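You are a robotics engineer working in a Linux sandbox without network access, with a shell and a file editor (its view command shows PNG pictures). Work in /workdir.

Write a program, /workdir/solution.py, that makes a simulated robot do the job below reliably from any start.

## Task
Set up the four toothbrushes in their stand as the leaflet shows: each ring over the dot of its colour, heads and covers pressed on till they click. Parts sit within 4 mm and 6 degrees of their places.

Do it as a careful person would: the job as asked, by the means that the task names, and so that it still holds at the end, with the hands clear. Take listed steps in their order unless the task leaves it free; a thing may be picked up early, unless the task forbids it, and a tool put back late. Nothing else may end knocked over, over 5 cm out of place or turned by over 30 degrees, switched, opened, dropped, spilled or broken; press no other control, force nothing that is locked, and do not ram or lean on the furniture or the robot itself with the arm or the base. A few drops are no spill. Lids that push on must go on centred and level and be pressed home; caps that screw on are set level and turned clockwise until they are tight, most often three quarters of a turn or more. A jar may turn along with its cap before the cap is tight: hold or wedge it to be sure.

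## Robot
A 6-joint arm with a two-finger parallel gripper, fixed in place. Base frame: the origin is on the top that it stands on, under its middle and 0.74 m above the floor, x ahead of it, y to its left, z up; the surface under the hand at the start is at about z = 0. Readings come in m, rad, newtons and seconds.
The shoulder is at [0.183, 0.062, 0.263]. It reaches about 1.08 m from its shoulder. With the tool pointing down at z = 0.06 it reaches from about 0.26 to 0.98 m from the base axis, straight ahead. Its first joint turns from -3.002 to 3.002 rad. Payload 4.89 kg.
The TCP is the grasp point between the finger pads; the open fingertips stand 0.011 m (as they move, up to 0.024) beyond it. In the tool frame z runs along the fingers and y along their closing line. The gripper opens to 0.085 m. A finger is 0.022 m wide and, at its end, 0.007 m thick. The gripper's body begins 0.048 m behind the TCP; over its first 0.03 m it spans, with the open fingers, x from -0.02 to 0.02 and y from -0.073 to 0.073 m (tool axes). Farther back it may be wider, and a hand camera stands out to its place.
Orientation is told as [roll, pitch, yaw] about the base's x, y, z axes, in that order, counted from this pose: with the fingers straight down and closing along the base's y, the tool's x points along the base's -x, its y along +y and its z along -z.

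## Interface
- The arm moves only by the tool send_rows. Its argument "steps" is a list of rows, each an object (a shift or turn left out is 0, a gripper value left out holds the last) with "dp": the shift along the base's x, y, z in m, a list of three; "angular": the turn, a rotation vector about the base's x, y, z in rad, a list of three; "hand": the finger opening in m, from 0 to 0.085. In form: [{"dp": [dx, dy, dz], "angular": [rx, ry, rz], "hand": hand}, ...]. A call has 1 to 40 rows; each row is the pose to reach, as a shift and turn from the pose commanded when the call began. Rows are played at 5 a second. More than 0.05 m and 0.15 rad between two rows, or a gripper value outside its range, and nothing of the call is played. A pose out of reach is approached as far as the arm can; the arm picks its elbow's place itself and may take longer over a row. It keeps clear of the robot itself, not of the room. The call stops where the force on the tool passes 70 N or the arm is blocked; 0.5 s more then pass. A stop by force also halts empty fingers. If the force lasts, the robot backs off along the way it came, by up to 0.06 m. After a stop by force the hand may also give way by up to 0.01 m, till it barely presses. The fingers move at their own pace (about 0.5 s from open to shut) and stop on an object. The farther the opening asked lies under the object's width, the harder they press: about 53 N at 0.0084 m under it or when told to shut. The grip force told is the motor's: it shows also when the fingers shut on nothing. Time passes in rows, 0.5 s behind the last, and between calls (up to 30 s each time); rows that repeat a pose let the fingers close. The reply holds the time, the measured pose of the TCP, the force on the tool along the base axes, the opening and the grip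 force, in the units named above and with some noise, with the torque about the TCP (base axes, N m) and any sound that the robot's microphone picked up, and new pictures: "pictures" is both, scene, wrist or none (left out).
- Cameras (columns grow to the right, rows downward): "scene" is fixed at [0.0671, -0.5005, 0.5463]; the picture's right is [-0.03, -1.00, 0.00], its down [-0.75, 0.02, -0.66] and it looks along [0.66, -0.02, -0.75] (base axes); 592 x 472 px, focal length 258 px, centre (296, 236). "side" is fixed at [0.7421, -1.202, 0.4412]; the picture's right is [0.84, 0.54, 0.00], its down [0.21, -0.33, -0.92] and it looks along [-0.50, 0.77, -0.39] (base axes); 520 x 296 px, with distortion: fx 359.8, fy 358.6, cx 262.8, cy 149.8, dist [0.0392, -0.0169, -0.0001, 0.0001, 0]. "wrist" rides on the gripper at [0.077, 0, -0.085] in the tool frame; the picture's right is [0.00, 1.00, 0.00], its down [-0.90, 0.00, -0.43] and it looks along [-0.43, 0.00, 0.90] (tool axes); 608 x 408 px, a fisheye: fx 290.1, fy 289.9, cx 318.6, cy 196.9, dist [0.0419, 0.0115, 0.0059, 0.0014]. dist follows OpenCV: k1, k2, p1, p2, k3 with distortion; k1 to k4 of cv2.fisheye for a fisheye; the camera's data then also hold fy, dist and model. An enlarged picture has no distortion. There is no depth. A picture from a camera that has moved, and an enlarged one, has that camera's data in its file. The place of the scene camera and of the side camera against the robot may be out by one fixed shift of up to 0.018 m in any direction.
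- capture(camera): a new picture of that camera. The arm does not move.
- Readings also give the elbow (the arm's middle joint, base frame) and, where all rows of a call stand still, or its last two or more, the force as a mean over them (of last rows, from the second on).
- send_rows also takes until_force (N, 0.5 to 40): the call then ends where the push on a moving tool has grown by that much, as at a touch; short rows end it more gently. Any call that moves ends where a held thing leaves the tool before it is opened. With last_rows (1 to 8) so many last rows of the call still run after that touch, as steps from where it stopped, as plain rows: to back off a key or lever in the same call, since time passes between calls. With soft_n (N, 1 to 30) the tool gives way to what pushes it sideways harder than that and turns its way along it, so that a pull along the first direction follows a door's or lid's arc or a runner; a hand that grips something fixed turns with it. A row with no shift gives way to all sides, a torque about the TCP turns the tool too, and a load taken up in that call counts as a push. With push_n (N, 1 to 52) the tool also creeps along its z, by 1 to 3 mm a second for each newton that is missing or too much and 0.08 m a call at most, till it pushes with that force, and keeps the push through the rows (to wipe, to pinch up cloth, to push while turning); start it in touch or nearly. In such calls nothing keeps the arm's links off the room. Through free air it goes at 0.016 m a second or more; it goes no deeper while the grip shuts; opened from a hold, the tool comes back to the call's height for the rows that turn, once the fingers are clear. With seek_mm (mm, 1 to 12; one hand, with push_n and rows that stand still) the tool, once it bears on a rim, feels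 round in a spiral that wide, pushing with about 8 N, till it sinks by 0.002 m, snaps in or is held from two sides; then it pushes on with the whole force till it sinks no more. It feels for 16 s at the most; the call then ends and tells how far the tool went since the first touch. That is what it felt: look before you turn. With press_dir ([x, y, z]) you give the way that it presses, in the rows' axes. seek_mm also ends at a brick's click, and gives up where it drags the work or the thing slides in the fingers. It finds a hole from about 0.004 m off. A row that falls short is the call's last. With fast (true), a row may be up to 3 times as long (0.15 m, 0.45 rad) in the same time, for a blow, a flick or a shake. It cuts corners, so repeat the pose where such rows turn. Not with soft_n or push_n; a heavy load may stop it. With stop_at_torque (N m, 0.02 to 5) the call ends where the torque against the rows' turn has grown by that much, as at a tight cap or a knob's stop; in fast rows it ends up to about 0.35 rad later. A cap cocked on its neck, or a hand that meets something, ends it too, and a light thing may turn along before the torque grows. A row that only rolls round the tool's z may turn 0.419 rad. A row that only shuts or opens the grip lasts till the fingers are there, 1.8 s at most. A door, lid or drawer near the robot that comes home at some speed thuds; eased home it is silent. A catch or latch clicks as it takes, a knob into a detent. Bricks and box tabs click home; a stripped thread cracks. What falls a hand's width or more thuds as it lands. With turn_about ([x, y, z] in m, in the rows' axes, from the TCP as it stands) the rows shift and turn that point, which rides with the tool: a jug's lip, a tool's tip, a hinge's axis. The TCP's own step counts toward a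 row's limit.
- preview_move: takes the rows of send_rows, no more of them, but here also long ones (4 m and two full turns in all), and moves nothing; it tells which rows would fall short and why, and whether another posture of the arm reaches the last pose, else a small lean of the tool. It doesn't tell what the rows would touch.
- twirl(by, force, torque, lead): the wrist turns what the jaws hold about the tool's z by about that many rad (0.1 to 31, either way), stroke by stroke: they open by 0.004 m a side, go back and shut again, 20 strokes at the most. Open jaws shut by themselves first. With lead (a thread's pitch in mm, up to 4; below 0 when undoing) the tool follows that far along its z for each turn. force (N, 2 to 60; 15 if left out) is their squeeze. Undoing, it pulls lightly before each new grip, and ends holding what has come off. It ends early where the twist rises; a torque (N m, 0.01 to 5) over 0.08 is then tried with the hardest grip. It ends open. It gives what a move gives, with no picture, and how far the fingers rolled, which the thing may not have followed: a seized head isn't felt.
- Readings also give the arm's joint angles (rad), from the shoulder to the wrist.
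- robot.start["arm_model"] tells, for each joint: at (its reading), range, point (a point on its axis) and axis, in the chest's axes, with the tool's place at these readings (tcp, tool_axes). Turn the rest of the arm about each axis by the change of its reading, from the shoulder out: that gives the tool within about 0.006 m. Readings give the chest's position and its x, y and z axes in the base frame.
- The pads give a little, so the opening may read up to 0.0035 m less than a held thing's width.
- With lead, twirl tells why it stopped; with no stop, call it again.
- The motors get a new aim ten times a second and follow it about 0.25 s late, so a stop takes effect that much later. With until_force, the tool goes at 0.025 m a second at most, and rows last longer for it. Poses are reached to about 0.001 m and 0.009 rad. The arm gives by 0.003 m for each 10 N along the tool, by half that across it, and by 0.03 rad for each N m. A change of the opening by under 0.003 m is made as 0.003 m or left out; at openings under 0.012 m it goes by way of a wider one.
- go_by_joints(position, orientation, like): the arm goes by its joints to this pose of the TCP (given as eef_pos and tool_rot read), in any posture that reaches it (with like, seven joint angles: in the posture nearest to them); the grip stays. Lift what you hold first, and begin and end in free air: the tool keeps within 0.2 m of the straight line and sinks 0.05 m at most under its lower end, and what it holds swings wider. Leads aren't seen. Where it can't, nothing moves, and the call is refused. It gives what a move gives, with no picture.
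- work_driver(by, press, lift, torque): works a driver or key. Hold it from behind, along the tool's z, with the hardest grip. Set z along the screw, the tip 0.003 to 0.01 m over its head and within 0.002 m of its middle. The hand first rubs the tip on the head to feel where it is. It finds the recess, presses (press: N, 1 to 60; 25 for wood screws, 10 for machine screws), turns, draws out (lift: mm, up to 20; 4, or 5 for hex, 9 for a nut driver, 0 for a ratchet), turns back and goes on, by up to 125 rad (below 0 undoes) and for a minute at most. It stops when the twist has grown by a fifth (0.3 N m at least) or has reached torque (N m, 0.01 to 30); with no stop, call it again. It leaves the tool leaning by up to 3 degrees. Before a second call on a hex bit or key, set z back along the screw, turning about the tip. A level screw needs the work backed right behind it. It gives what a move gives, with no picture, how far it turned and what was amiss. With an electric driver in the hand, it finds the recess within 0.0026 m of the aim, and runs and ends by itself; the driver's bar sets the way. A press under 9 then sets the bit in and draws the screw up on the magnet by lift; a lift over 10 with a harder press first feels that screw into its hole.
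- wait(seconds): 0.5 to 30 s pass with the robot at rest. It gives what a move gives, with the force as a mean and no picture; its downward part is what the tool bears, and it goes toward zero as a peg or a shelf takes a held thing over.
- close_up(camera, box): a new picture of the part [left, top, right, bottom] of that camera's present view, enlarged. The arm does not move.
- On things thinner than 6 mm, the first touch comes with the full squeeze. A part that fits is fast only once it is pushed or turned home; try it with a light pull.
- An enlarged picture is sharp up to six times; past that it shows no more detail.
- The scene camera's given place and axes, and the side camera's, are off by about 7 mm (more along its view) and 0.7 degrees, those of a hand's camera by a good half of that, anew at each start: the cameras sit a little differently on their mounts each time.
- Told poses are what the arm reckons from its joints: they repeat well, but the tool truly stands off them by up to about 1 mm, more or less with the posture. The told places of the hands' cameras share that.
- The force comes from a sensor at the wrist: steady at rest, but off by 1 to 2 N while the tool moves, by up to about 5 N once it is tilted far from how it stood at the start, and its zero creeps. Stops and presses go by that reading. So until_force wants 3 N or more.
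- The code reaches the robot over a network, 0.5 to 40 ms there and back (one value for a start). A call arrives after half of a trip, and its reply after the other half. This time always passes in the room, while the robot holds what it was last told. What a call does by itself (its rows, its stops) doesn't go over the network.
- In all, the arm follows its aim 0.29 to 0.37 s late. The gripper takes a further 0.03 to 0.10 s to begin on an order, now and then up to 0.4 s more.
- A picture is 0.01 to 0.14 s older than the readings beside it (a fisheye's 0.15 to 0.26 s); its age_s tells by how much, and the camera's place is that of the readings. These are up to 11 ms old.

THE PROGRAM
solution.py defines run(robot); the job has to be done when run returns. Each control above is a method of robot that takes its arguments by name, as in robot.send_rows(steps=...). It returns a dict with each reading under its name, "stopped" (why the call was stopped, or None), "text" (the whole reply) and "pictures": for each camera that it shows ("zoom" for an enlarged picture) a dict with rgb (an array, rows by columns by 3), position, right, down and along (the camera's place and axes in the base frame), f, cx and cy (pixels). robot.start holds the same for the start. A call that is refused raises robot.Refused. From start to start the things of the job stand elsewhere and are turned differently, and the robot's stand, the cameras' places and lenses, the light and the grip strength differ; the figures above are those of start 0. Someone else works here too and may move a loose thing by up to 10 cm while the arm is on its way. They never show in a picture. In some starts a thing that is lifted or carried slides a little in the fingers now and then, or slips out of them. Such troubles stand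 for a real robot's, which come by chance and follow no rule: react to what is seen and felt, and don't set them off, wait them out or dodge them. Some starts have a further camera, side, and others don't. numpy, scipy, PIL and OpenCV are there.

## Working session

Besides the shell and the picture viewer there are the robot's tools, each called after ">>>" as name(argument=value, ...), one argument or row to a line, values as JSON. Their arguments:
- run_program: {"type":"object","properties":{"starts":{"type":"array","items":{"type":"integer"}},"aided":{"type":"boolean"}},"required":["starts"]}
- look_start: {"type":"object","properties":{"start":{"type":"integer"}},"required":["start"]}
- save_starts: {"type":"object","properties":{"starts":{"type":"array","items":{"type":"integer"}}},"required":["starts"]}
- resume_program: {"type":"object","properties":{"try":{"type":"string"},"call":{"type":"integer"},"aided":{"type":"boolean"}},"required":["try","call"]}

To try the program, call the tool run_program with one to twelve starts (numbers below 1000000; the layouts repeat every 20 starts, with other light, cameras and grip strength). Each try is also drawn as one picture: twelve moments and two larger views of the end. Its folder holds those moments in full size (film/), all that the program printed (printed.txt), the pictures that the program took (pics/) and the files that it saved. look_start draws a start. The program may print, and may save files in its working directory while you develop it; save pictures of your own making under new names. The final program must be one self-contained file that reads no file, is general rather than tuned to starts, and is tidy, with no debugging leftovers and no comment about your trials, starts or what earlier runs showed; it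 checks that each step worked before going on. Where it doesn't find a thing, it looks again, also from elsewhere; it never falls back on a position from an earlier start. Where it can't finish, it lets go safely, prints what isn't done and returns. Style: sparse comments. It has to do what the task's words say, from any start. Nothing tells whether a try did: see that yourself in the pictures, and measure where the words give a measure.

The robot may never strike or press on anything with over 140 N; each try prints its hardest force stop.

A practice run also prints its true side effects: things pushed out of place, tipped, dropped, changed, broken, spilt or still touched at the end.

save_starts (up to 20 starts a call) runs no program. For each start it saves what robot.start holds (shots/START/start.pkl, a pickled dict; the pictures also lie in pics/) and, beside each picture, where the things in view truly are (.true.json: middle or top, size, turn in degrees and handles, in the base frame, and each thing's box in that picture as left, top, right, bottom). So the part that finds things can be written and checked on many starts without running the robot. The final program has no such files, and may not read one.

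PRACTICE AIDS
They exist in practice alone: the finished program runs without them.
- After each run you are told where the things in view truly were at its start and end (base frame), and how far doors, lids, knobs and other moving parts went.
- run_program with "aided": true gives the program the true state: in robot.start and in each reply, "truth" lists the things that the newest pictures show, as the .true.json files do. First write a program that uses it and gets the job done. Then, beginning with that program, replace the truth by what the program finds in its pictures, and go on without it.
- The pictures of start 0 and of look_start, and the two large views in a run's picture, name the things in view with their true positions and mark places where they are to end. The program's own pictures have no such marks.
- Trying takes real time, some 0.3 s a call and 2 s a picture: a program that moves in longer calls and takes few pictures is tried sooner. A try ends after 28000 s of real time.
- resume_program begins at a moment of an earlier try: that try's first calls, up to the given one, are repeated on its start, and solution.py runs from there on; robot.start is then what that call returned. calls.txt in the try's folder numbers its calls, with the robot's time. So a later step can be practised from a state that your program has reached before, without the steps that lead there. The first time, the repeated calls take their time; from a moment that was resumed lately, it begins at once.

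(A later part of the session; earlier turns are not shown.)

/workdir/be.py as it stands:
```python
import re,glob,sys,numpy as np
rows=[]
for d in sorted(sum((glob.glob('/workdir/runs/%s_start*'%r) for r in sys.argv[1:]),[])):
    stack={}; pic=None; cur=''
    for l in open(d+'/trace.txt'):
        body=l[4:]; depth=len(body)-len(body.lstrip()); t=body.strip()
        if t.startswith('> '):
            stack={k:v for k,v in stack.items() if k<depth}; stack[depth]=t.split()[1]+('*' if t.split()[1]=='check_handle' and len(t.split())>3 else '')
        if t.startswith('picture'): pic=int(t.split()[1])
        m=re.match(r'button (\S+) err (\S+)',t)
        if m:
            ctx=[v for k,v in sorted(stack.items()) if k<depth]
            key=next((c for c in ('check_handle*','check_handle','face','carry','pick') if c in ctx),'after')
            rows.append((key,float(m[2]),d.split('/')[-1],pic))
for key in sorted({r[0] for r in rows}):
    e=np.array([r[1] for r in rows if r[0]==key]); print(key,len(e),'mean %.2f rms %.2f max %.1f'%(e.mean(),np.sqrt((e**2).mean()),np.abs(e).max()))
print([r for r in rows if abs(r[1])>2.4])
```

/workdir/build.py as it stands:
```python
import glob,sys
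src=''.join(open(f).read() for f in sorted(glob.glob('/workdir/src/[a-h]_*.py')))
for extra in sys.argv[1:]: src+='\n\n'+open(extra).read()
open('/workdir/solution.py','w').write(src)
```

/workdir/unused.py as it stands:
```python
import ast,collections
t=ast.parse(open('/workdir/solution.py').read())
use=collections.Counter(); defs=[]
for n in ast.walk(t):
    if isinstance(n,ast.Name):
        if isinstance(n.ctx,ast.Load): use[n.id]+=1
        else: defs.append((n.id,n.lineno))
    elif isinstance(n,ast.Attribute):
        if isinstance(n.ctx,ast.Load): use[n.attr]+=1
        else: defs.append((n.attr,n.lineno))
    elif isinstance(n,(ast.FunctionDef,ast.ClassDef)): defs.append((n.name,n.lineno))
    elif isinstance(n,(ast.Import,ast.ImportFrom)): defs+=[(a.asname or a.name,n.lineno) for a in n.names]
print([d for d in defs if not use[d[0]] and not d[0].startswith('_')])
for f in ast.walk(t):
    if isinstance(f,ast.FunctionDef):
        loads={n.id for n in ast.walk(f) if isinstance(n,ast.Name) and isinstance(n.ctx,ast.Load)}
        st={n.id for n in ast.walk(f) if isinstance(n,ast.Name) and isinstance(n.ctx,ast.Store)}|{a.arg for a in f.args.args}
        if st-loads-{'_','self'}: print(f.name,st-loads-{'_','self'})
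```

>>> run_program(
  starts=[208,212,213,214,215,216,217,218,219,238,231,222],
  aided=true,
)

```text
start 208: the program ran to its end; ended at 588 s after 384 calls; force stops 0; side effects: none; picture: runs/044_start208/film.png
truly, at the start (base frame, m): toothbrush stand middle [0.394, -0.482, 0.018], turned 126.0 degrees; toothbrush handle middle [0.297, -0.88, 0.078], turned 90.0 degrees; blue marker ring middle [0.373, -0.76, 0.008], turned 90.0 degrees; toothbrush handle middle [0.297, -0.82, 0.078], turned 90.0 degrees; pink marker ring middle [0.373, -0.88, 0.008], turned 90.0 degrees; toothbrush handle middle [0.297, -0.76, 0.078], turned 90.0 degrees; green marker ring middle [0.373, -0.7, 0.008], turned 90.0 degrees; toothbrush handle middle [0.297, -0.7, 0.078], turned 90.0 degrees; orange marker ring middle [0.457, -0.798, 0.004], turned 159.0 degrees; sonic brush head middle [0.374, -0.3, 0.037], turned 90.0 degrees; travel cover middle [0.297, -0.3, 0.047], turned 90.0 degrees; sonic brush head middle [0.374, -0.24, 0.037], turned 90.0 degrees; travel cover middle [0.297, -0.24, 0.047], turned 90.0 degrees; sonic brush head middle [0.374, -0.18, 0.037], turned 90.0 degrees; travel cover middle [0.297, -0.18, 0.047], turned 90.0 degrees; sonic brush head middle [0.374, -0.12, 0.037], turned 90.0 degrees
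truly, at the end (base frame, m): toothbrush stand middle [0.394, -0.482, 0.018], turned 126.0 degrees; toothbrush handle middle [0.341, -0.409, 0.082], turned 125.0 degrees; blue marker ring middle [0.445, -0.556, 0.13], turned 127.0 degrees; toothbrush handle middle [0.376, -0.457, 0.082], turned 125.0 degrees; pink marker ring middle [0.411, -0.506, 0.13], turned 175.0 degrees; toothbrush handle middle [0.411, -0.507, 0.082], turned 125.0 degrees; green marker ring middle [0.377, -0.458, 0.13], turned 96.0 degrees; toothbrush handle middle [0.446, -0.555, 0.082], turned 126.0 degrees; orange marker ring middle [0.342, -0.409, 0.13], turned 143.0 degrees; sonic brush head middle [0.446, -0.555, 0.168], turned 126.0 degrees; travel cover middle [0.446, -0.555, 0.163], turned 44.0 degrees; sonic brush head middle [0.412, -0.506, 0.168], turned 126.0 degrees; travel cover middle [0.411, -0.507, 0.163], turned 125.0 degrees; sonic brush head middle [0.377, -0.457, 0.168], turned 126.0 degrees; travel cover middle [0.376, -0.457, 0.163], turned 35.0 degrees; sonic brush head middle [0.342, -0.409, 0.168], turned 126.0 degrees
real 689 s, cpu 34 s, pictures 93

start 212: the program ran to its end; ended at 569 s after 361 calls; force stops 0; side effects: none; picture: runs/044_start212/film.png
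truly, at the start (base frame, m): toothbrush stand middle [0.302, -0.565, 0.018], turned 177.0 degrees; toothbrush handle middle [0.247, -0.88, 0.078], turned 90.0 degrees; blue marker ring middle [0.373, -0.705, 0.004], turned 138.0 degrees; toothbrush handle middle [0.247, -0.82, 0.078], turned 90.0 degrees; pink marker ring middle [0.323, -0.88, 0.008], turned 90.0 degrees; toothbrush handle middle [0.247, -0.76, 0.078], turned 90.0 degrees; green marker ring middle [0.323, -0.7, 0.008], turned 90.0 degrees; toothbrush handle middle [0.247, -0.7, 0.078], turned 90.0 degrees; orange marker ring middle [0.407, -0.748, 0.004], turned 169.0 degrees; sonic brush head middle [0.334, -0.308, 0.037], turned 94.0 degrees; travel cover middle [0.257, -0.314, 0.047], turned 94.0 degrees; sonic brush head middle [0.329, -0.248, 0.037], turned 94.0 degrees; travel cover middle [0.253, -0.254, 0.047], turned 94.0 degrees; sonic brush head middle [0.325, -0.188, 0.037], turned 94.0 degrees; travel cover middle [0.249, -0.194, 0.047], turned 94.0 degrees; sonic brush head middle [0.321, -0.129, 0.037], turned 94.0 degrees
truly, at the end (base frame, m): toothbrush stand middle [0.302, -0.565, 0.018], turned 177.0 degrees; toothbrush handle middle [0.212, -0.561, 0.082], turned 177.0 degrees; blue marker ring middle [0.391, -0.569, 0.13], turned -86.0 degrees; toothbrush handle middle [0.272, -0.564, 0.082], turned 177.0 degrees; pink marker ring middle [0.332, -0.567, 0.13], turned -52.0 degrees; toothbrush handle middle [0.332, -0.567, 0.082], turned 178.0 degrees; green marker ring middle [0.272, -0.564, 0.13], turned 106.0 degrees; toothbrush handle middle [0.391, -0.569, 0.082], turned 178.0 degrees; orange marker ring middle [0.212, -0.561, 0.13], turned -149.0 degrees; sonic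 brush head middle [0.392, -0.568, 0.168], turned 177.0 degrees; travel cover middle [0.391, -0.569, 0.163], turned 166.0 degrees; sonic brush head middle [0.332, -0.567, 0.168], turned 177.0 degrees; travel cover middle [0.332, -0.567, 0.163], turned 177.0 degrees; sonic brush head middle [0.272, -0.563, 0.168], turned 177.0 degrees; travel cover middle [0.272, -0.564, 0.163], turned -122.0 degrees; sonic brush head middle [0.213, -0.56, 0.168], turned 177.0 degrees
real 685 s, cpu 39 s, pictures 87

start 213: the program ran to its end; ended at 602 s after 396 calls; force stops 0; side effects: none; picture: runs/044_start213/film.png
truly, at the start (base frame, m): toothbrush stand middle [0.353, -0.544, 0.018], turned 61.0 degrees; toothbrush handle middle [0.247, -0.93, 0.078], turned 90.0 degrees; blue marker ring middle [0.301, -0.837, 0.008], turned 124.0 degrees; toothbrush handle middle [0.247, -0.87, 0.078], turned 90.0 degrees; pink marker ring middle [0.323, -0.93, 0.008], turned 90.0 degrees; toothbrush handle middle [0.247, -0.81, 0.078], turned 90.0 degrees; green marker ring middle [0.323, -0.75, 0.008], turned 90.0 degrees; toothbrush handle middle [0.247, -0.75, 0.078], turned 90.0 degrees; orange marker ring middle [0.404, -0.768, 0.004], turned -126.0 degrees; sonic brush head middle [0.335, -0.355, 0.037], turned 95.0 degrees; travel cover middle [0.259, -0.362, 0.047], turned 95.0 degrees; sonic brush head middle [0.33, -0.295, 0.037], turned 95.0 degrees; travel cover middle [0.253, -0.302, 0.047], turned 95.0 degrees; sonic brush head middle [0.324, -0.235, 0.037], turned 95.0 degrees; travel cover middle [0.248, -0.242, 0.047], turned 95.0 degrees; sonic brush head middle [0.319, -0.176, 0.037], turned 95.0 degrees
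truly, at the end (base frame, m): toothbrush stand middle [0.353, -0.544, 0.018], turned 61.0 degrees; toothbrush handle middle [0.395, -0.466, 0.082], turned 61.0 degrees; blue marker ring middle [0.309, -0.624, 0.13], turned 99.0 degrees; toothbrush handle middle [0.367, -0.519, 0.082], turned 62.0 degrees; pink marker ring middle [0.338, -0.571, 0.13], turned -173.0 degrees; toothbrush handle middle [0.338, -0.571, 0.082], turned 61.0 degrees; green marker ring middle [0.367, -0.519, 0.13], turned -8.0 degrees; toothbrush handle middle [0.309, -0.624, 0.082], turned 60.0 degrees; orange marker ring middle [0.395, -0.466, 0.13], turned -133.0 degrees; sonic brush head middle [0.31, -0.624, 0.168], turned 61.0 degrees; travel cover middle [0.309, -0.624, 0.163], turned 51.0 degrees; sonic brush head middle [0.338, -0.572, 0.168], turned 61.0 degrees; travel cover middle [0.338, -0.571, 0.163], turned 60.0 degrees; sonic brush head middle [0.367, -0.519, 0.168], turned 61.0 degrees; travel cover middle [0.367, -0.519, 0.163], turned 61.0 degrees; sonic brush head middle [0.396, -0.466, 0.168], turned 61.0 degrees
real 711 s, cpu 37 s, pictures 95

start 214: the program ran to its end; ended at 539 s after 352 calls; force stops 0; side effects: none; picture: runs/044_start214/film.png
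truly, at the start (base frame, m): toothbrush stand middle [0.398, -0.538, 0.018], turned 124.0 degrees; toothbrush handle middle [0.297, -0.93, 0.078], turned 90.0 degrees; blue marker ring middle [0.456, -0.835, 0.004], turned -123.0 degrees; toothbrush handle middle [0.297, -0.87, 0.078], turned 90.0 degrees; pink marker ring middle [0.373, -0.93, 0.008], turned 90.0 degrees; toothbrush handle middle [0.297, -0.81, 0.078], turned 90.0 degrees; green marker ring middle [0.373, -0.75, 0.008], turned 90.0 degrees; toothbrush handle middle [0.297, -0.75, 0.078], turned 90.0 degrees; orange marker ring middle [0.389, -0.792, 0.008], turned 148.0 degrees; sonic brush head middle [0.374, -0.35, 0.037], turned 90.0 degrees; travel cover middle [0.297, -0.35, 0.047], turned 90.0 degrees; sonic brush head middle [0.374, -0.29, 0.037], turned 90.0 degrees; travel cover middle [0.297, -0.29, 0.047], turned 90.0 degrees; sonic brush head middle [0.374, -0.23, 0.037], turned 90.0 degrees; travel cover middle [0.297, -0.23, 0.047], turned 90.0 degrees; sonic brush head middle [0.374, -0.17, 0.037], turned 90.0 degrees
truly, at the end (base frame, m): toothbrush stand middle [0.398, -0.538, 0.018], turned 124.0 degrees; toothbrush handle middle [0.347, -0.464, 0.082], turned 124.0 degrees; blue marker ring middle [0.449, -0.614, 0.13], turned -28.0 degrees; toothbrush handle middle [0.381, -0.514, 0.082], turned 125.0 degrees; pink marker ring middle [0.415, -0.564, 0.13], turned 165.0 degrees; toothbrush handle middle [0.415, -0.563, 0.082], turned 123.0 degrees; green marker ring middle [0.381, -0.514, 0.13], turned 163.0 degrees; toothbrush handle middle [0.449, -0.613, 0.082], turned 123.0 degrees; orange marker ring middle [0.347, -0.464, 0.13], turned 172.0 degrees; sonic brush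 head middle [0.45, -0.613, 0.168], turned 124.0 degrees; travel cover middle [0.449, -0.613, 0.163], turned 113.0 degrees; sonic brush head middle [0.416, -0.563, 0.168], turned 124.0 degrees; travel cover middle [0.415, -0.563, 0.163], turned 33.0 degrees; sonic brush head middle [0.381, -0.513, 0.168], turned 124.0 degrees; travel cover middle [0.381, -0.514, 0.163], turned 123.0 degrees; sonic brush head middle [0.348, -0.464, 0.168], turned 124.0 degrees
real 665 s, cpu 32 s, pictures 87

start 215: the program ran to its end; ended at 699 s after 420 calls; force stops 0; side effects: none; picture: runs/044_start215/film.png
truly, at the start (base frame, m): toothbrush stand middle [0.345, -0.506, 0.018], turned -20.0 degrees; toothbrush handle middle [0.228, -0.841, 0.078], turned 77.0 degrees; blue marker ring middle [0.353, -0.743, 0.008], turned 51.0 degrees; toothbrush handle middle [0.241, -0.783, 0.078], turned 77.0 degrees; pink marker ring middle [0.302, -0.858, 0.008], turned 77.0 degrees; toothbrush handle middle [0.254, -0.724, 0.078], turned 77.0 degrees; green marker ring middle [0.342, -0.683, 0.008], turned 77.0 degrees; toothbrush handle middle [0.268, -0.666, 0.078], turned 77.0 degrees; orange marker ring middle [0.359, -0.824, 0.004], turned -17.0 degrees; sonic brush head middle [0.319, -0.305, 0.037], turned 85.0 degrees; travel cover middle [0.242, -0.298, 0.047], turned 85.0 degrees; sonic brush head middle [0.324, -0.245, 0.037], turned 85.0 degrees; travel cover middle [0.248, -0.238, 0.047], turned 85.0 degrees; sonic brush head middle [0.329, -0.185, 0.037], turned 85.0 degrees; travel cover middle [0.253, -0.178, 0.047], turned 85.0 degrees; sonic brush head middle [0.335, -0.125, 0.037], turned 85.0 degrees
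truly, at the end (base frame, m): toothbrush stand middle [0.345, -0.506, 0.018], turned -20.0 degrees; toothbrush handle middle [0.43, -0.537, 0.082], turned -20.0 degrees; blue marker ring middle [0.261, -0.473, 0.13], turned -106.0 degrees; toothbrush handle middle [0.373, -0.517, 0.082], turned -21.0 degrees; pink marker ring middle [0.317, -0.494, 0.13], turned -62.0 degrees; toothbrush handle middle [0.317, -0.494, 0.082], turned -20.0 degrees; green marker ring middle [0.373, -0.517, 0.13], turned -53.0 degrees; toothbrush handle middle [0.261, -0.474, 0.082], turned -21.0 degrees; orange marker ring middle [0.43, -0.537, 0.13], turned -146.0 degrees; sonic brush head middle [0.261, -0.474, 0.168], turned -21.0 degrees; travel cover middle [0.261, -0.474, 0.163], turned -101.0 degrees; sonic brush head middle [0.317, -0.495, 0.168], turned -21.0 degrees; travel cover middle [0.317, -0.494, 0.163], turned -21.0 degrees; sonic brush head middle [0.373, -0.518, 0.168], turned -20.0 degrees; travel cover middle [0.373, -0.517, 0.163], turned -50.0 degrees; sonic brush head middle [0.43, -0.537, 0.168], turned -20.0 degrees
real 779 s, cpu 36 s, pictures 94

start 216: the program ran to its end; ended at 653 s after 382 calls; force stops 0; side effects: none; picture: runs/044_start216/film.png
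truly, at the start (base frame, m): toothbrush stand middle [0.335, -0.499, 0.018], turned -58.0 degrees; toothbrush handle middle [0.301, -0.885, 0.078], turned 92.0 degrees; blue marker ring middle [0.425, -0.806, 0.004], turned -82.0 degrees; toothbrush handle middle [0.299, -0.825, 0.078], turned 92.0 degrees; pink marker ring middle [0.377, -0.882, 0.008], turned 92.0 degrees; toothbrush handle middle [0.296, -0.765, 0.078], turned 92.0 degrees; green marker ring middle [0.37, -0.702, 0.008], turned 92.0 degrees; toothbrush handle middle [0.294, -0.705, 0.078], turned 92.0 degrees; orange marker ring middle [0.453, -0.765, 0.004], turned 176.0 degrees; sonic brush head middle [0.374, -0.3, 0.037], turned 90.0 degrees; travel cover middle [0.297, -0.3, 0.047], turned 90.0 degrees; sonic brush head middle [0.374, -0.24, 0.037], turned 90.0 degrees; travel cover middle [0.297, -0.24, 0.047], turned 90.0 degrees; sonic brush head middle [0.374, -0.18, 0.037], turned 90.0 degrees; travel cover middle [0.297, -0.18, 0.047], turned 90.0 degrees; sonic brush head middle [0.374, -0.12, 0.037], turned 90.0 degrees
truly, at the end (base frame, m): toothbrush stand middle [0.335, -0.499, 0.018], turned -58.0 degrees; toothbrush handle middle [0.383, -0.575, 0.082], turned -58.0 degrees; blue marker ring middle [0.288, -0.423, 0.13], turned 139.0 degrees; toothbrush handle middle [0.352, -0.525, 0.082], turned -59.0 degrees; pink marker ring middle [0.32, -0.473, 0.13], turned -14.0 degrees; toothbrush handle middle [0.32, -0.473, 0.082], turned -58.0 degrees; green marker ring middle [0.352, -0.524, 0.13], turned -85.0 degrees; toothbrush handle middle [0.288, -0.423, 0.082], turned -57.0 degrees; orange marker ring middle [0.383, -0.574, 0.13], turned -1.0 degrees; sonic brush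 head middle [0.287, -0.423, 0.168], turned -58.0 degrees; travel cover middle [0.288, -0.423, 0.163], turned -69.0 degrees; sonic brush head middle [0.319, -0.474, 0.168], turned -58.0 degrees; travel cover middle [0.32, -0.473, 0.163], turned -148.0 degrees; sonic brush head middle [0.351, -0.525, 0.168], turned -58.0 degrees; travel cover middle [0.352, -0.525, 0.163], turned -148.0 degrees; sonic brush head middle [0.382, -0.575, 0.168], turned -58.0 degrees
real 742 s, cpu 32 s, pictures 85

start 217: the program ran to its end; ended at 543 s after 350 calls; force stops 0; side effects: none; picture: runs/044_start217/film.png
truly, at the start (base frame, m): toothbrush stand middle [0.342, -0.512, 0.018], turned 144.0 degrees; toothbrush handle middle [0.295, -0.864, 0.078], turned 89.0 degrees; blue marker ring middle [0.439, -0.827, 0.004], turned 9.0 degrees; toothbrush handle middle [0.296, -0.804, 0.078], turned 89.0 degrees; pink marker ring middle [0.371, -0.865, 0.008], turned 89.0 degrees; toothbrush handle middle [0.297, -0.744, 0.078], turned 89.0 degrees; green marker ring middle [0.374, -0.685, 0.008], turned 89.0 degrees; toothbrush handle middle [0.298, -0.684, 0.078], turned 89.0 degrees; orange marker ring middle [0.392, -0.811, 0.008], turned -70.0 degrees; sonic brush head middle [0.374, -0.3, 0.037], turned 90.0 degrees; travel cover middle [0.297, -0.3, 0.047], turned 90.0 degrees; sonic brush head middle [0.374, -0.24, 0.037], turned 90.0 degrees; travel cover middle [0.297, -0.24, 0.047], turned 90.0 degrees; sonic brush head middle [0.374, -0.18, 0.037], turned 90.0 degrees; travel cover middle [0.297, -0.18, 0.047], turned 90.0 degrees; sonic brush head middle [0.374, -0.12, 0.037], turned 90.0 degrees
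truly, at the end (base frame, m): toothbrush stand middle [0.342, -0.512, 0.018], turned 144.0 degrees; toothbrush handle middle [0.268, -0.459, 0.082], turned 144.0 degrees; blue marker ring middle [0.414, -0.564, 0.13], turned 41.0 degrees; toothbrush handle middle [0.317, -0.493, 0.082], turned 142.0 degrees; pink marker ring middle [0.365, -0.53, 0.13], turned 173.0 degrees; toothbrush handle middle [0.365, -0.53, 0.082], turned 144.0 degrees; green marker ring middle [0.317, -0.493, 0.13], turned -158.0 degrees; toothbrush handle middle [0.414, -0.564, 0.082], turned 142.0 degrees; orange marker ring middle [0.268, -0.458, 0.13], turned -57.0 degrees; sonic brush head middle [0.414, -0.564, 0.168], turned 143.0 degrees; travel cover middle [0.414, -0.564, 0.163], turned 133.0 degrees; sonic brush head middle [0.366, -0.529, 0.168], turned 143.0 degrees; travel cover middle [0.365, -0.53, 0.163], turned 52.0 degrees; sonic brush head middle [0.318, -0.493, 0.168], turned 143.0 degrees; travel cover middle [0.317, -0.493, 0.163], turned 143.0 degrees; sonic brush head middle [0.269, -0.458, 0.168], turned 144.0 degrees
real 647 s, cpu 32 s, pictures 87

start 218: the program ran to its end; ended at 588 s after 382 calls; force stops 0; side effects: none; picture: runs/044_start218/film.png
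truly, at the start (base frame, m): toothbrush stand middle [0.335, -0.543, 0.018], turned 9.0 degrees; toothbrush handle middle [0.297, -0.83, 0.078], turned 90.0 degrees; blue marker ring middle [0.357, -0.684, 0.008], turned -16.0 degrees; toothbrush handle middle [0.297, -0.77, 0.078], turned 90.0 degrees; pink marker ring middle [0.373, -0.83, 0.008], turned 90.0 degrees; toothbrush handle middle [0.297, -0.71, 0.078], turned 90.0 degrees; green marker ring middle [0.373, -0.65, 0.008], turned 90.0 degrees; toothbrush handle middle [0.297, -0.65, 0.078], turned 90.0 degrees; orange marker ring middle [0.465, -0.726, 0.004], turned 68.0 degrees; sonic brush head middle [0.374, -0.25, 0.037], turned 90.0 degrees; travel cover middle [0.297, -0.25, 0.047], turned 90.0 degrees; sonic brush head middle [0.374, -0.19, 0.037], turned 90.0 degrees; travel cover middle [0.297, -0.19, 0.047], turned 90.0 degrees; sonic brush head middle [0.374, -0.13, 0.037], turned 90.0 degrees; travel cover middle [0.297, -0.13, 0.047], turned 90.0 degrees; sonic brush head middle [0.374, -0.07, 0.037], turned 90.0 degrees
truly, at the end (base frame, m): toothbrush stand middle [0.335, -0.543, 0.018], turned 9.0 degrees; toothbrush handle middle [0.424, -0.53, 0.082], turned 9.0 degrees; blue marker ring middle [0.246, -0.556, 0.13], turned -147.0 degrees; toothbrush handle middle [0.364, -0.538, 0.082], turned 9.0 degrees; pink marker ring middle [0.304, -0.548, 0.13], turned 19.0 degrees; toothbrush handle middle [0.305, -0.548, 0.082], turned 8.0 degrees; green marker ring middle [0.364, -0.539, 0.13], turned 57.0 degrees; toothbrush handle middle [0.246, -0.556, 0.082], turned 7.0 degrees; orange marker ring middle [0.425, -0.531, 0.13], turned -13.0 degrees; sonic brush head middle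 [0.246, -0.557, 0.168], turned 9.0 degrees; travel cover middle [0.246, -0.556, 0.163], turned -2.0 degrees; sonic brush head middle [0.305, -0.549, 0.168], turned 8.0 degrees; travel cover middle [0.305, -0.548, 0.163], turned -82.0 degrees; sonic brush head middle [0.364, -0.539, 0.168], turned 9.0 degrees; travel cover middle [0.364, -0.538, 0.163], turned -101.0 degrees; sonic brush head middle [0.424, -0.531, 0.168], turned 9.0 degrees
real 691 s, cpu 32 s, pictures 85

start 219: the program ran to its end; ended at 547 s after 363 calls; force stops 0; side effects: none; picture: runs/044_start219/film.png
truly, at the start (base frame, m): toothbrush stand middle [0.402, -0.5, 0.018], turned -177.0 degrees; toothbrush handle middle [0.297, -0.88, 0.078], turned 90.0 degrees; blue marker ring middle [0.339, -0.831, 0.008], turned 64.0 degrees; toothbrush handle middle [0.297, -0.82, 0.078], turned 90.0 degrees; pink marker ring middle [0.373, -0.88, 0.008], turned 90.0 degrees; toothbrush handle middle [0.297, -0.76, 0.078], turned 90.0 degrees; green marker ring middle [0.373, -0.7, 0.008], turned 90.0 degrees; toothbrush handle middle [0.297, -0.7, 0.078], turned 90.0 degrees; orange marker ring middle [0.336, -0.708, 0.008], turned -124.0 degrees; sonic brush head middle [0.369, -0.302, 0.037], turned 85.0 degrees; travel cover middle [0.293, -0.295, 0.047], turned 85.0 degrees; sonic brush head middle [0.375, -0.242, 0.037], turned 85.0 degrees; travel cover middle [0.299, -0.235, 0.047], turned 85.0 degrees; sonic brush head middle [0.381, -0.182, 0.037], turned 85.0 degrees; travel cover middle [0.305, -0.175, 0.047], turned 85.0 degrees; sonic brush head middle [0.387, -0.123, 0.037], turned 85.0 degrees
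truly, at the end (base frame, m): toothbrush stand middle [0.402, -0.5, 0.018], turned -177.0 degrees; toothbrush handle middle [0.312, -0.506, 0.082], turned -176.0 degrees; blue marker ring middle [0.492, -0.495, 0.13], turned -120.0 degrees; toothbrush handle middle [0.372, -0.501, 0.082], turned -177.0 degrees; pink marker ring middle [0.432, -0.498, 0.13], turned -116.0 degrees; toothbrush handle middle [0.432, -0.498, 0.082], turned -176.0 degrees; green marker ring middle [0.372, -0.5, 0.13], turned 144.0 degrees; toothbrush handle middle [0.492, -0.494, 0.082], turned -177.0 degrees; orange marker ring middle [0.312, -0.506, 0.13], turned -81.0 degrees; sonic brush head middle [0.492, -0.494, 0.168], turned -178.0 degrees; travel cover middle [0.492, -0.494, 0.163], turned 170.0 degrees; sonic brush head middle [0.432, -0.498, 0.168], turned -177.0 degrees; travel cover middle [0.432, -0.498, 0.163], turned -178.0 degrees; sonic brush head middle [0.372, -0.5, 0.168], turned -177.0 degrees; travel cover middle [0.372, -0.501, 0.163], turned 177.0 degrees; sonic brush head middle [0.312, -0.505, 0.168], turned -177.0 degrees
real 661 s, cpu 31 s, pictures 87

start 238: the program ran to its end; ended at 613 s after 383 calls; force stops 0; side effects: none; picture: runs/044_start238/film.png
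truly, at the start (base frame, m): toothbrush stand middle [0.335, -0.543, 0.018], turned 9.0 degrees; toothbrush handle middle [0.297, -0.83, 0.078], turned 90.0 degrees; blue marker ring middle [0.357, -0.684, 0.008], turned -16.0 degrees; toothbrush handle middle [0.297, -0.77, 0.078], turned 90.0 degrees; pink marker ring middle [0.373, -0.83, 0.008], turned 90.0 degrees; toothbrush handle middle [0.297, -0.71, 0.078], turned 90.0 degrees; green marker ring middle [0.373, -0.65, 0.008], turned 90.0 degrees; toothbrush handle middle [0.297, -0.65, 0.078], turned 90.0 degrees; orange marker ring middle [0.464, -0.726, 0.004], turned 68.0 degrees; sonic brush head middle [0.374, -0.25, 0.037], turned 90.0 degrees; travel cover middle [0.297, -0.25, 0.047], turned 90.0 degrees; sonic brush head middle [0.374, -0.19, 0.037], turned 90.0 degrees; travel cover middle [0.297, -0.19, 0.047], turned 90.0 degrees; sonic brush head middle [0.374, -0.13, 0.037], turned 90.0 degrees; travel cover middle [0.297, -0.13, 0.047], turned 90.0 degrees; sonic brush head middle [0.374, -0.07, 0.037], turned 90.0 degrees
truly, at the end (base frame, m): toothbrush stand middle [0.335, -0.543, 0.018], turned 9.0 degrees; toothbrush handle middle [0.424, -0.53, 0.082], turned 8.0 degrees; blue marker ring middle [0.246, -0.557, 0.13], turned -117.0 degrees; toothbrush handle middle [0.364, -0.539, 0.082], turned 9.0 degrees; pink marker ring middle [0.305, -0.548, 0.13], turned -11.0 degrees; toothbrush handle middle [0.305, -0.548, 0.082], turned 8.0 degrees; green marker ring middle [0.364, -0.539, 0.13], turned 90.0 degrees; toothbrush handle middle [0.246, -0.557, 0.082], turned 9.0 degrees; orange marker ring middle [0.424, -0.53, 0.13], turned 38.0 degrees; sonic brush head middle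 [0.246, -0.558, 0.168], turned 8.0 degrees; travel cover middle [0.246, -0.557, 0.163], turned -72.0 degrees; sonic brush head middle [0.305, -0.548, 0.168], turned 8.0 degrees; travel cover middle [0.305, -0.548, 0.163], turned 39.0 degrees; sonic brush head middle [0.364, -0.54, 0.168], turned 9.0 degrees; travel cover middle [0.364, -0.539, 0.163], turned -90.0 degrees; sonic brush head middle [0.424, -0.531, 0.168], turned 9.0 degrees
real 714 s, cpu 32 s, pictures 86

start 231: the program ran to its end; ended at 583 s after 374 calls; force stops 0; side effects: none; picture: runs/044_start231/film.png
truly, at the start (base frame, m): toothbrush stand middle [0.329, -0.568, 0.018], turned 7.0 degrees; toothbrush handle middle [0.281, -0.87, 0.078], turned 83.0 degrees; blue marker ring middle [0.394, -0.78, 0.008], turned -85.0 degrees; toothbrush handle middle [0.289, -0.811, 0.078], turned 83.0 degrees; pink marker ring middle [0.357, -0.88, 0.008], turned 83.0 degrees; toothbrush handle middle [0.297, -0.751, 0.078], turned 83.0 degrees; green marker ring middle [0.38, -0.702, 0.008], turned 83.0 degrees; toothbrush handle middle [0.305, -0.692, 0.078], turned 83.0 degrees; orange marker ring middle [0.387, -0.818, 0.008], turned -2.0 degrees; sonic brush head middle [0.374, -0.3, 0.037], turned 90.0 degrees; travel cover middle [0.297, -0.3, 0.047], turned 90.0 degrees; sonic brush head middle [0.374, -0.24, 0.037], turned 90.0 degrees; travel cover middle [0.297, -0.24, 0.047], turned 90.0 degrees; sonic brush head middle [0.374, -0.18, 0.037], turned 90.0 degrees; travel cover middle [0.297, -0.18, 0.047], turned 90.0 degrees; sonic brush head middle [0.374, -0.12, 0.037], turned 90.0 degrees
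truly, at the end (base frame, m): toothbrush stand middle [0.329, -0.568, 0.018], turned 7.0 degrees; toothbrush handle middle [0.418, -0.557, 0.082], turned 7.0 degrees; blue marker ring middle [0.239, -0.578, 0.13], turned -158.0 degrees; toothbrush handle middle [0.359, -0.564, 0.082], turned 6.0 degrees; pink marker ring middle [0.298, -0.571, 0.13], turned 110.0 degrees; toothbrush handle middle [0.299, -0.571, 0.082], turned 6.0 degrees; green marker ring middle [0.359, -0.564, 0.13], turned -1.0 degrees; toothbrush handle middle [0.24, -0.578, 0.082], turned 7.0 degrees; orange marker ring middle [0.418, -0.557, 0.13], turned -14.0 degrees; sonic brush head middle [0.24, -0.579, 0.168], turned 7.0 degrees; travel cover middle [0.239, -0.578, 0.163], turned -74.0 degrees; sonic brush head middle [0.299, -0.572, 0.168], turned 6.0 degrees; travel cover middle [0.299, -0.571, 0.163], turned -84.0 degrees; sonic brush head middle [0.359, -0.564, 0.168], turned 6.0 degrees; travel cover middle [0.359, -0.564, 0.163], turned -13.0 degrees; sonic brush head middle [0.418, -0.558, 0.168], turned 6.0 degrees
real 688 s, cpu 38 s, pictures 86

start 222: the program ran to its end; ended at 592 s after 353 calls; force stops 0; side effects: none; picture: runs/044_start222/film.png
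truly, at the start (base frame, m): toothbrush stand middle [0.328, -0.578, 0.018], turned -4.0 degrees; toothbrush handle middle [0.297, -0.88, 0.078], turned 90.0 degrees; blue marker ring middle [0.393, -0.742, 0.008], turned 119.0 degrees; toothbrush handle middle [0.297, -0.82, 0.078], turned 90.0 degrees; pink marker ring middle [0.373, -0.88, 0.008], turned 90.0 degrees; toothbrush handle middle [0.297, -0.76, 0.078], turned 90.0 degrees; green marker ring middle [0.373, -0.7, 0.008], turned 90.0 degrees; toothbrush handle middle [0.297, -0.7, 0.078], turned 90.0 degrees; orange marker ring middle [0.373, -0.82, 0.008], turned 90.0 degrees; sonic brush head middle [0.374, -0.3, 0.037], turned 90.0 degrees; travel cover middle [0.297, -0.3, 0.047], turned 90.0 degrees; sonic brush head middle [0.374, -0.24, 0.037], turned 90.0 degrees; travel cover middle [0.297, -0.24, 0.047], turned 90.0 degrees; sonic brush head middle [0.374, -0.18, 0.037], turned 90.0 degrees; travel cover middle [0.297, -0.18, 0.047], turned 90.0 degrees; sonic brush head middle [0.374, -0.12, 0.037], turned 90.0 degrees
truly, at the end (base frame, m): toothbrush stand middle [0.328, -0.578, 0.018], turned -4.0 degrees; toothbrush handle middle [0.418, -0.583, 0.082], turned -4.0 degrees; blue marker ring middle [0.238, -0.572, 0.13], turned 54.0 degrees; toothbrush handle middle [0.358, -0.581, 0.082], turned -4.0 degrees; pink marker ring middle [0.298, -0.576, 0.13], turned 16.0 degrees; toothbrush handle middle [0.298, -0.576, 0.082], turned -4.0 degrees; green marker ring middle [0.358, -0.581, 0.13], turned -4.0 degrees; toothbrush handle middle [0.238, -0.572, 0.082], turned -4.0 degrees; orange marker ring middle [0.418, -0.583, 0.13], turned 7.0 degrees; sonic brush head middle [0.238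, -0.573, 0.168], turned -4.0 degrees; travel cover middle [0.238, -0.572, 0.163], turned -85.0 degrees; sonic brush head middle [0.298, -0.576, 0.168], turned -4.0 degrees; travel cover middle [0.298, -0.576, 0.163], turned -4.0 degrees; sonic brush head middle [0.358, -0.581, 0.168], turned -4.0 degrees; travel cover middle [0.358, -0.581, 0.163], turned -5.0 degrees; sonic brush head middle [0.418, -0.584, 0.168], turned -4.0 degrees
real 694 s, cpu 32 s, pictures 85
```

```bash
cd /workdir; python3 be.py 044; for d in runs/044_start*; do echo "== $d: snaps $(grep -c snap $d/trace.txt) ; $(grep -E '! |left the tool|NEW' $d/trace.txt | cut -c1-130 | head -6 | tr '\n' '|')"; done; grep -n -B7 -A3 "left the tool" runs/044_start208/trace.txt | cut -c1-150 | head -30
```

```text
after 48 mean 0.03 rms 0.51 max 1.3
carry 53 mean 0.25 rms 0.78 max 1.6
check_handle 146 mean 0.18 rms 0.60 max 1.7
check_handle* 48 mean 0.08 rms 0.58 max 1.4
face 48 mean 0.17 rms 0.82 max 1.9
pick 50 mean -0.01 rms 0.49 max 1.1
[]
== runs/044_start208: snaps 8 ;  44      . 7 rows [ 297.6 -759.6  170.2] F [-0.1  0.2 -0.3] w 18.5  stopped in row 5: the held thing left the tool; the commanded | 44      ! Dropped('it slipped out of the fingers')| 44     ! Dropped('it slipped out of the fingers')|
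== runs/044_start212: snaps 8 ; 
== runs/044_start213: snaps 8 ; 
== runs/044_start214: snaps 8 ; 
== runs/044_start215: snaps 8 ;  30      . 7 rows [ 269.1 -666.1  186. ] F [-0.4 -0.3 -0.9] w 18.2  stopped in row 6: the held thing left the tool; the commanded | 30      ! Dropped('it slipped out of the fingers')| 30     ! Dropped('it slipped out of the fingers')|
== runs/044_start216: snaps 8 ; 
== runs/044_start217: snaps 8 ; 
== runs/044_start218: snaps 8 ; 
== runs/044_start219: snaps 8 ; 
== runs/044_start222: snaps 8 ; 
== runs/044_start231: snaps 8 ; 
== runs/044_start238: snaps 8 ; 
134- 40        button 0.9 err 0.9
135- 40        = True
136- 40      > grasp handle
137- 41       . 1 rows [ 297.4 -759.2  188.9] F [-0.1  0.1 -0.2] w 37.2  
138- 42       . 16 rows [ 297.5 -760.1  114.7] F [-0.6  0.4  0.6] w 37.2  
139- 43       . 3 rows [ 297.5 -759.9  114.9] F [-0.5  0.7  2.6] w 26.5  
140- 43     > put handle 1
141: 44      . 7 rows [ 297.6 -759.6  170.2] F [-0.1  0.2 -0.3] w 18.5  stopped in row 5: the held thing left the tool; the commanded pose is 
142- 44      ! Dropped('it slipped out of the fingers')
143- 44     ! Dropped('it slipped out of the fingers')
144- 44    > recover handle 1 it slipped out of the fingers
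```

```bash
cd /workdir && python3 build.py && python3 unused.py; awk 'length>120' solution.py | wc -l; grep -n -E "truth|open\(|pickle|print\(" solution.py | grep -v is_open; diff solution.py solution_v4_plain.py; rm -rf src_v5; cp -r src src_v5; cp solution.py solution_v5_plain.py; md5sum solution.py
```

```text
[('run', 1879)]
0
1876:                print(f'The {name} of the {colour} brush is not done: {self.faults.get((name, place), otherwise)}.')
1884:        print(f'The job is not finished: {trouble}.')
760,761c760,761
<     eye, aside = pose.inverse()(view.pose.p), np.arange(-70, 71) * DEG
<     spins = np.arctan2(eye[1], eye[0]) + aside
---
>     eye = pose.inverse()(view.pose.p)
>     spins = np.arctan2(eye[1], eye[0]) + np.arange(-60, 61) * DEG
770,771c770
<     clear = np.quantile(contrast[best], 0.25) > 0.14 and abs(aside[best[0]]) < 66 * DEG
<     return pose.spun(spins[best[0]]) if clear else None
---
>     return pose.spun(spins[best[0]]) if np.quantile(contrast[best], 0.25) > 0.14 else None
fa25fd548127f8207e74a7ac17d44c7d  solution.py
```

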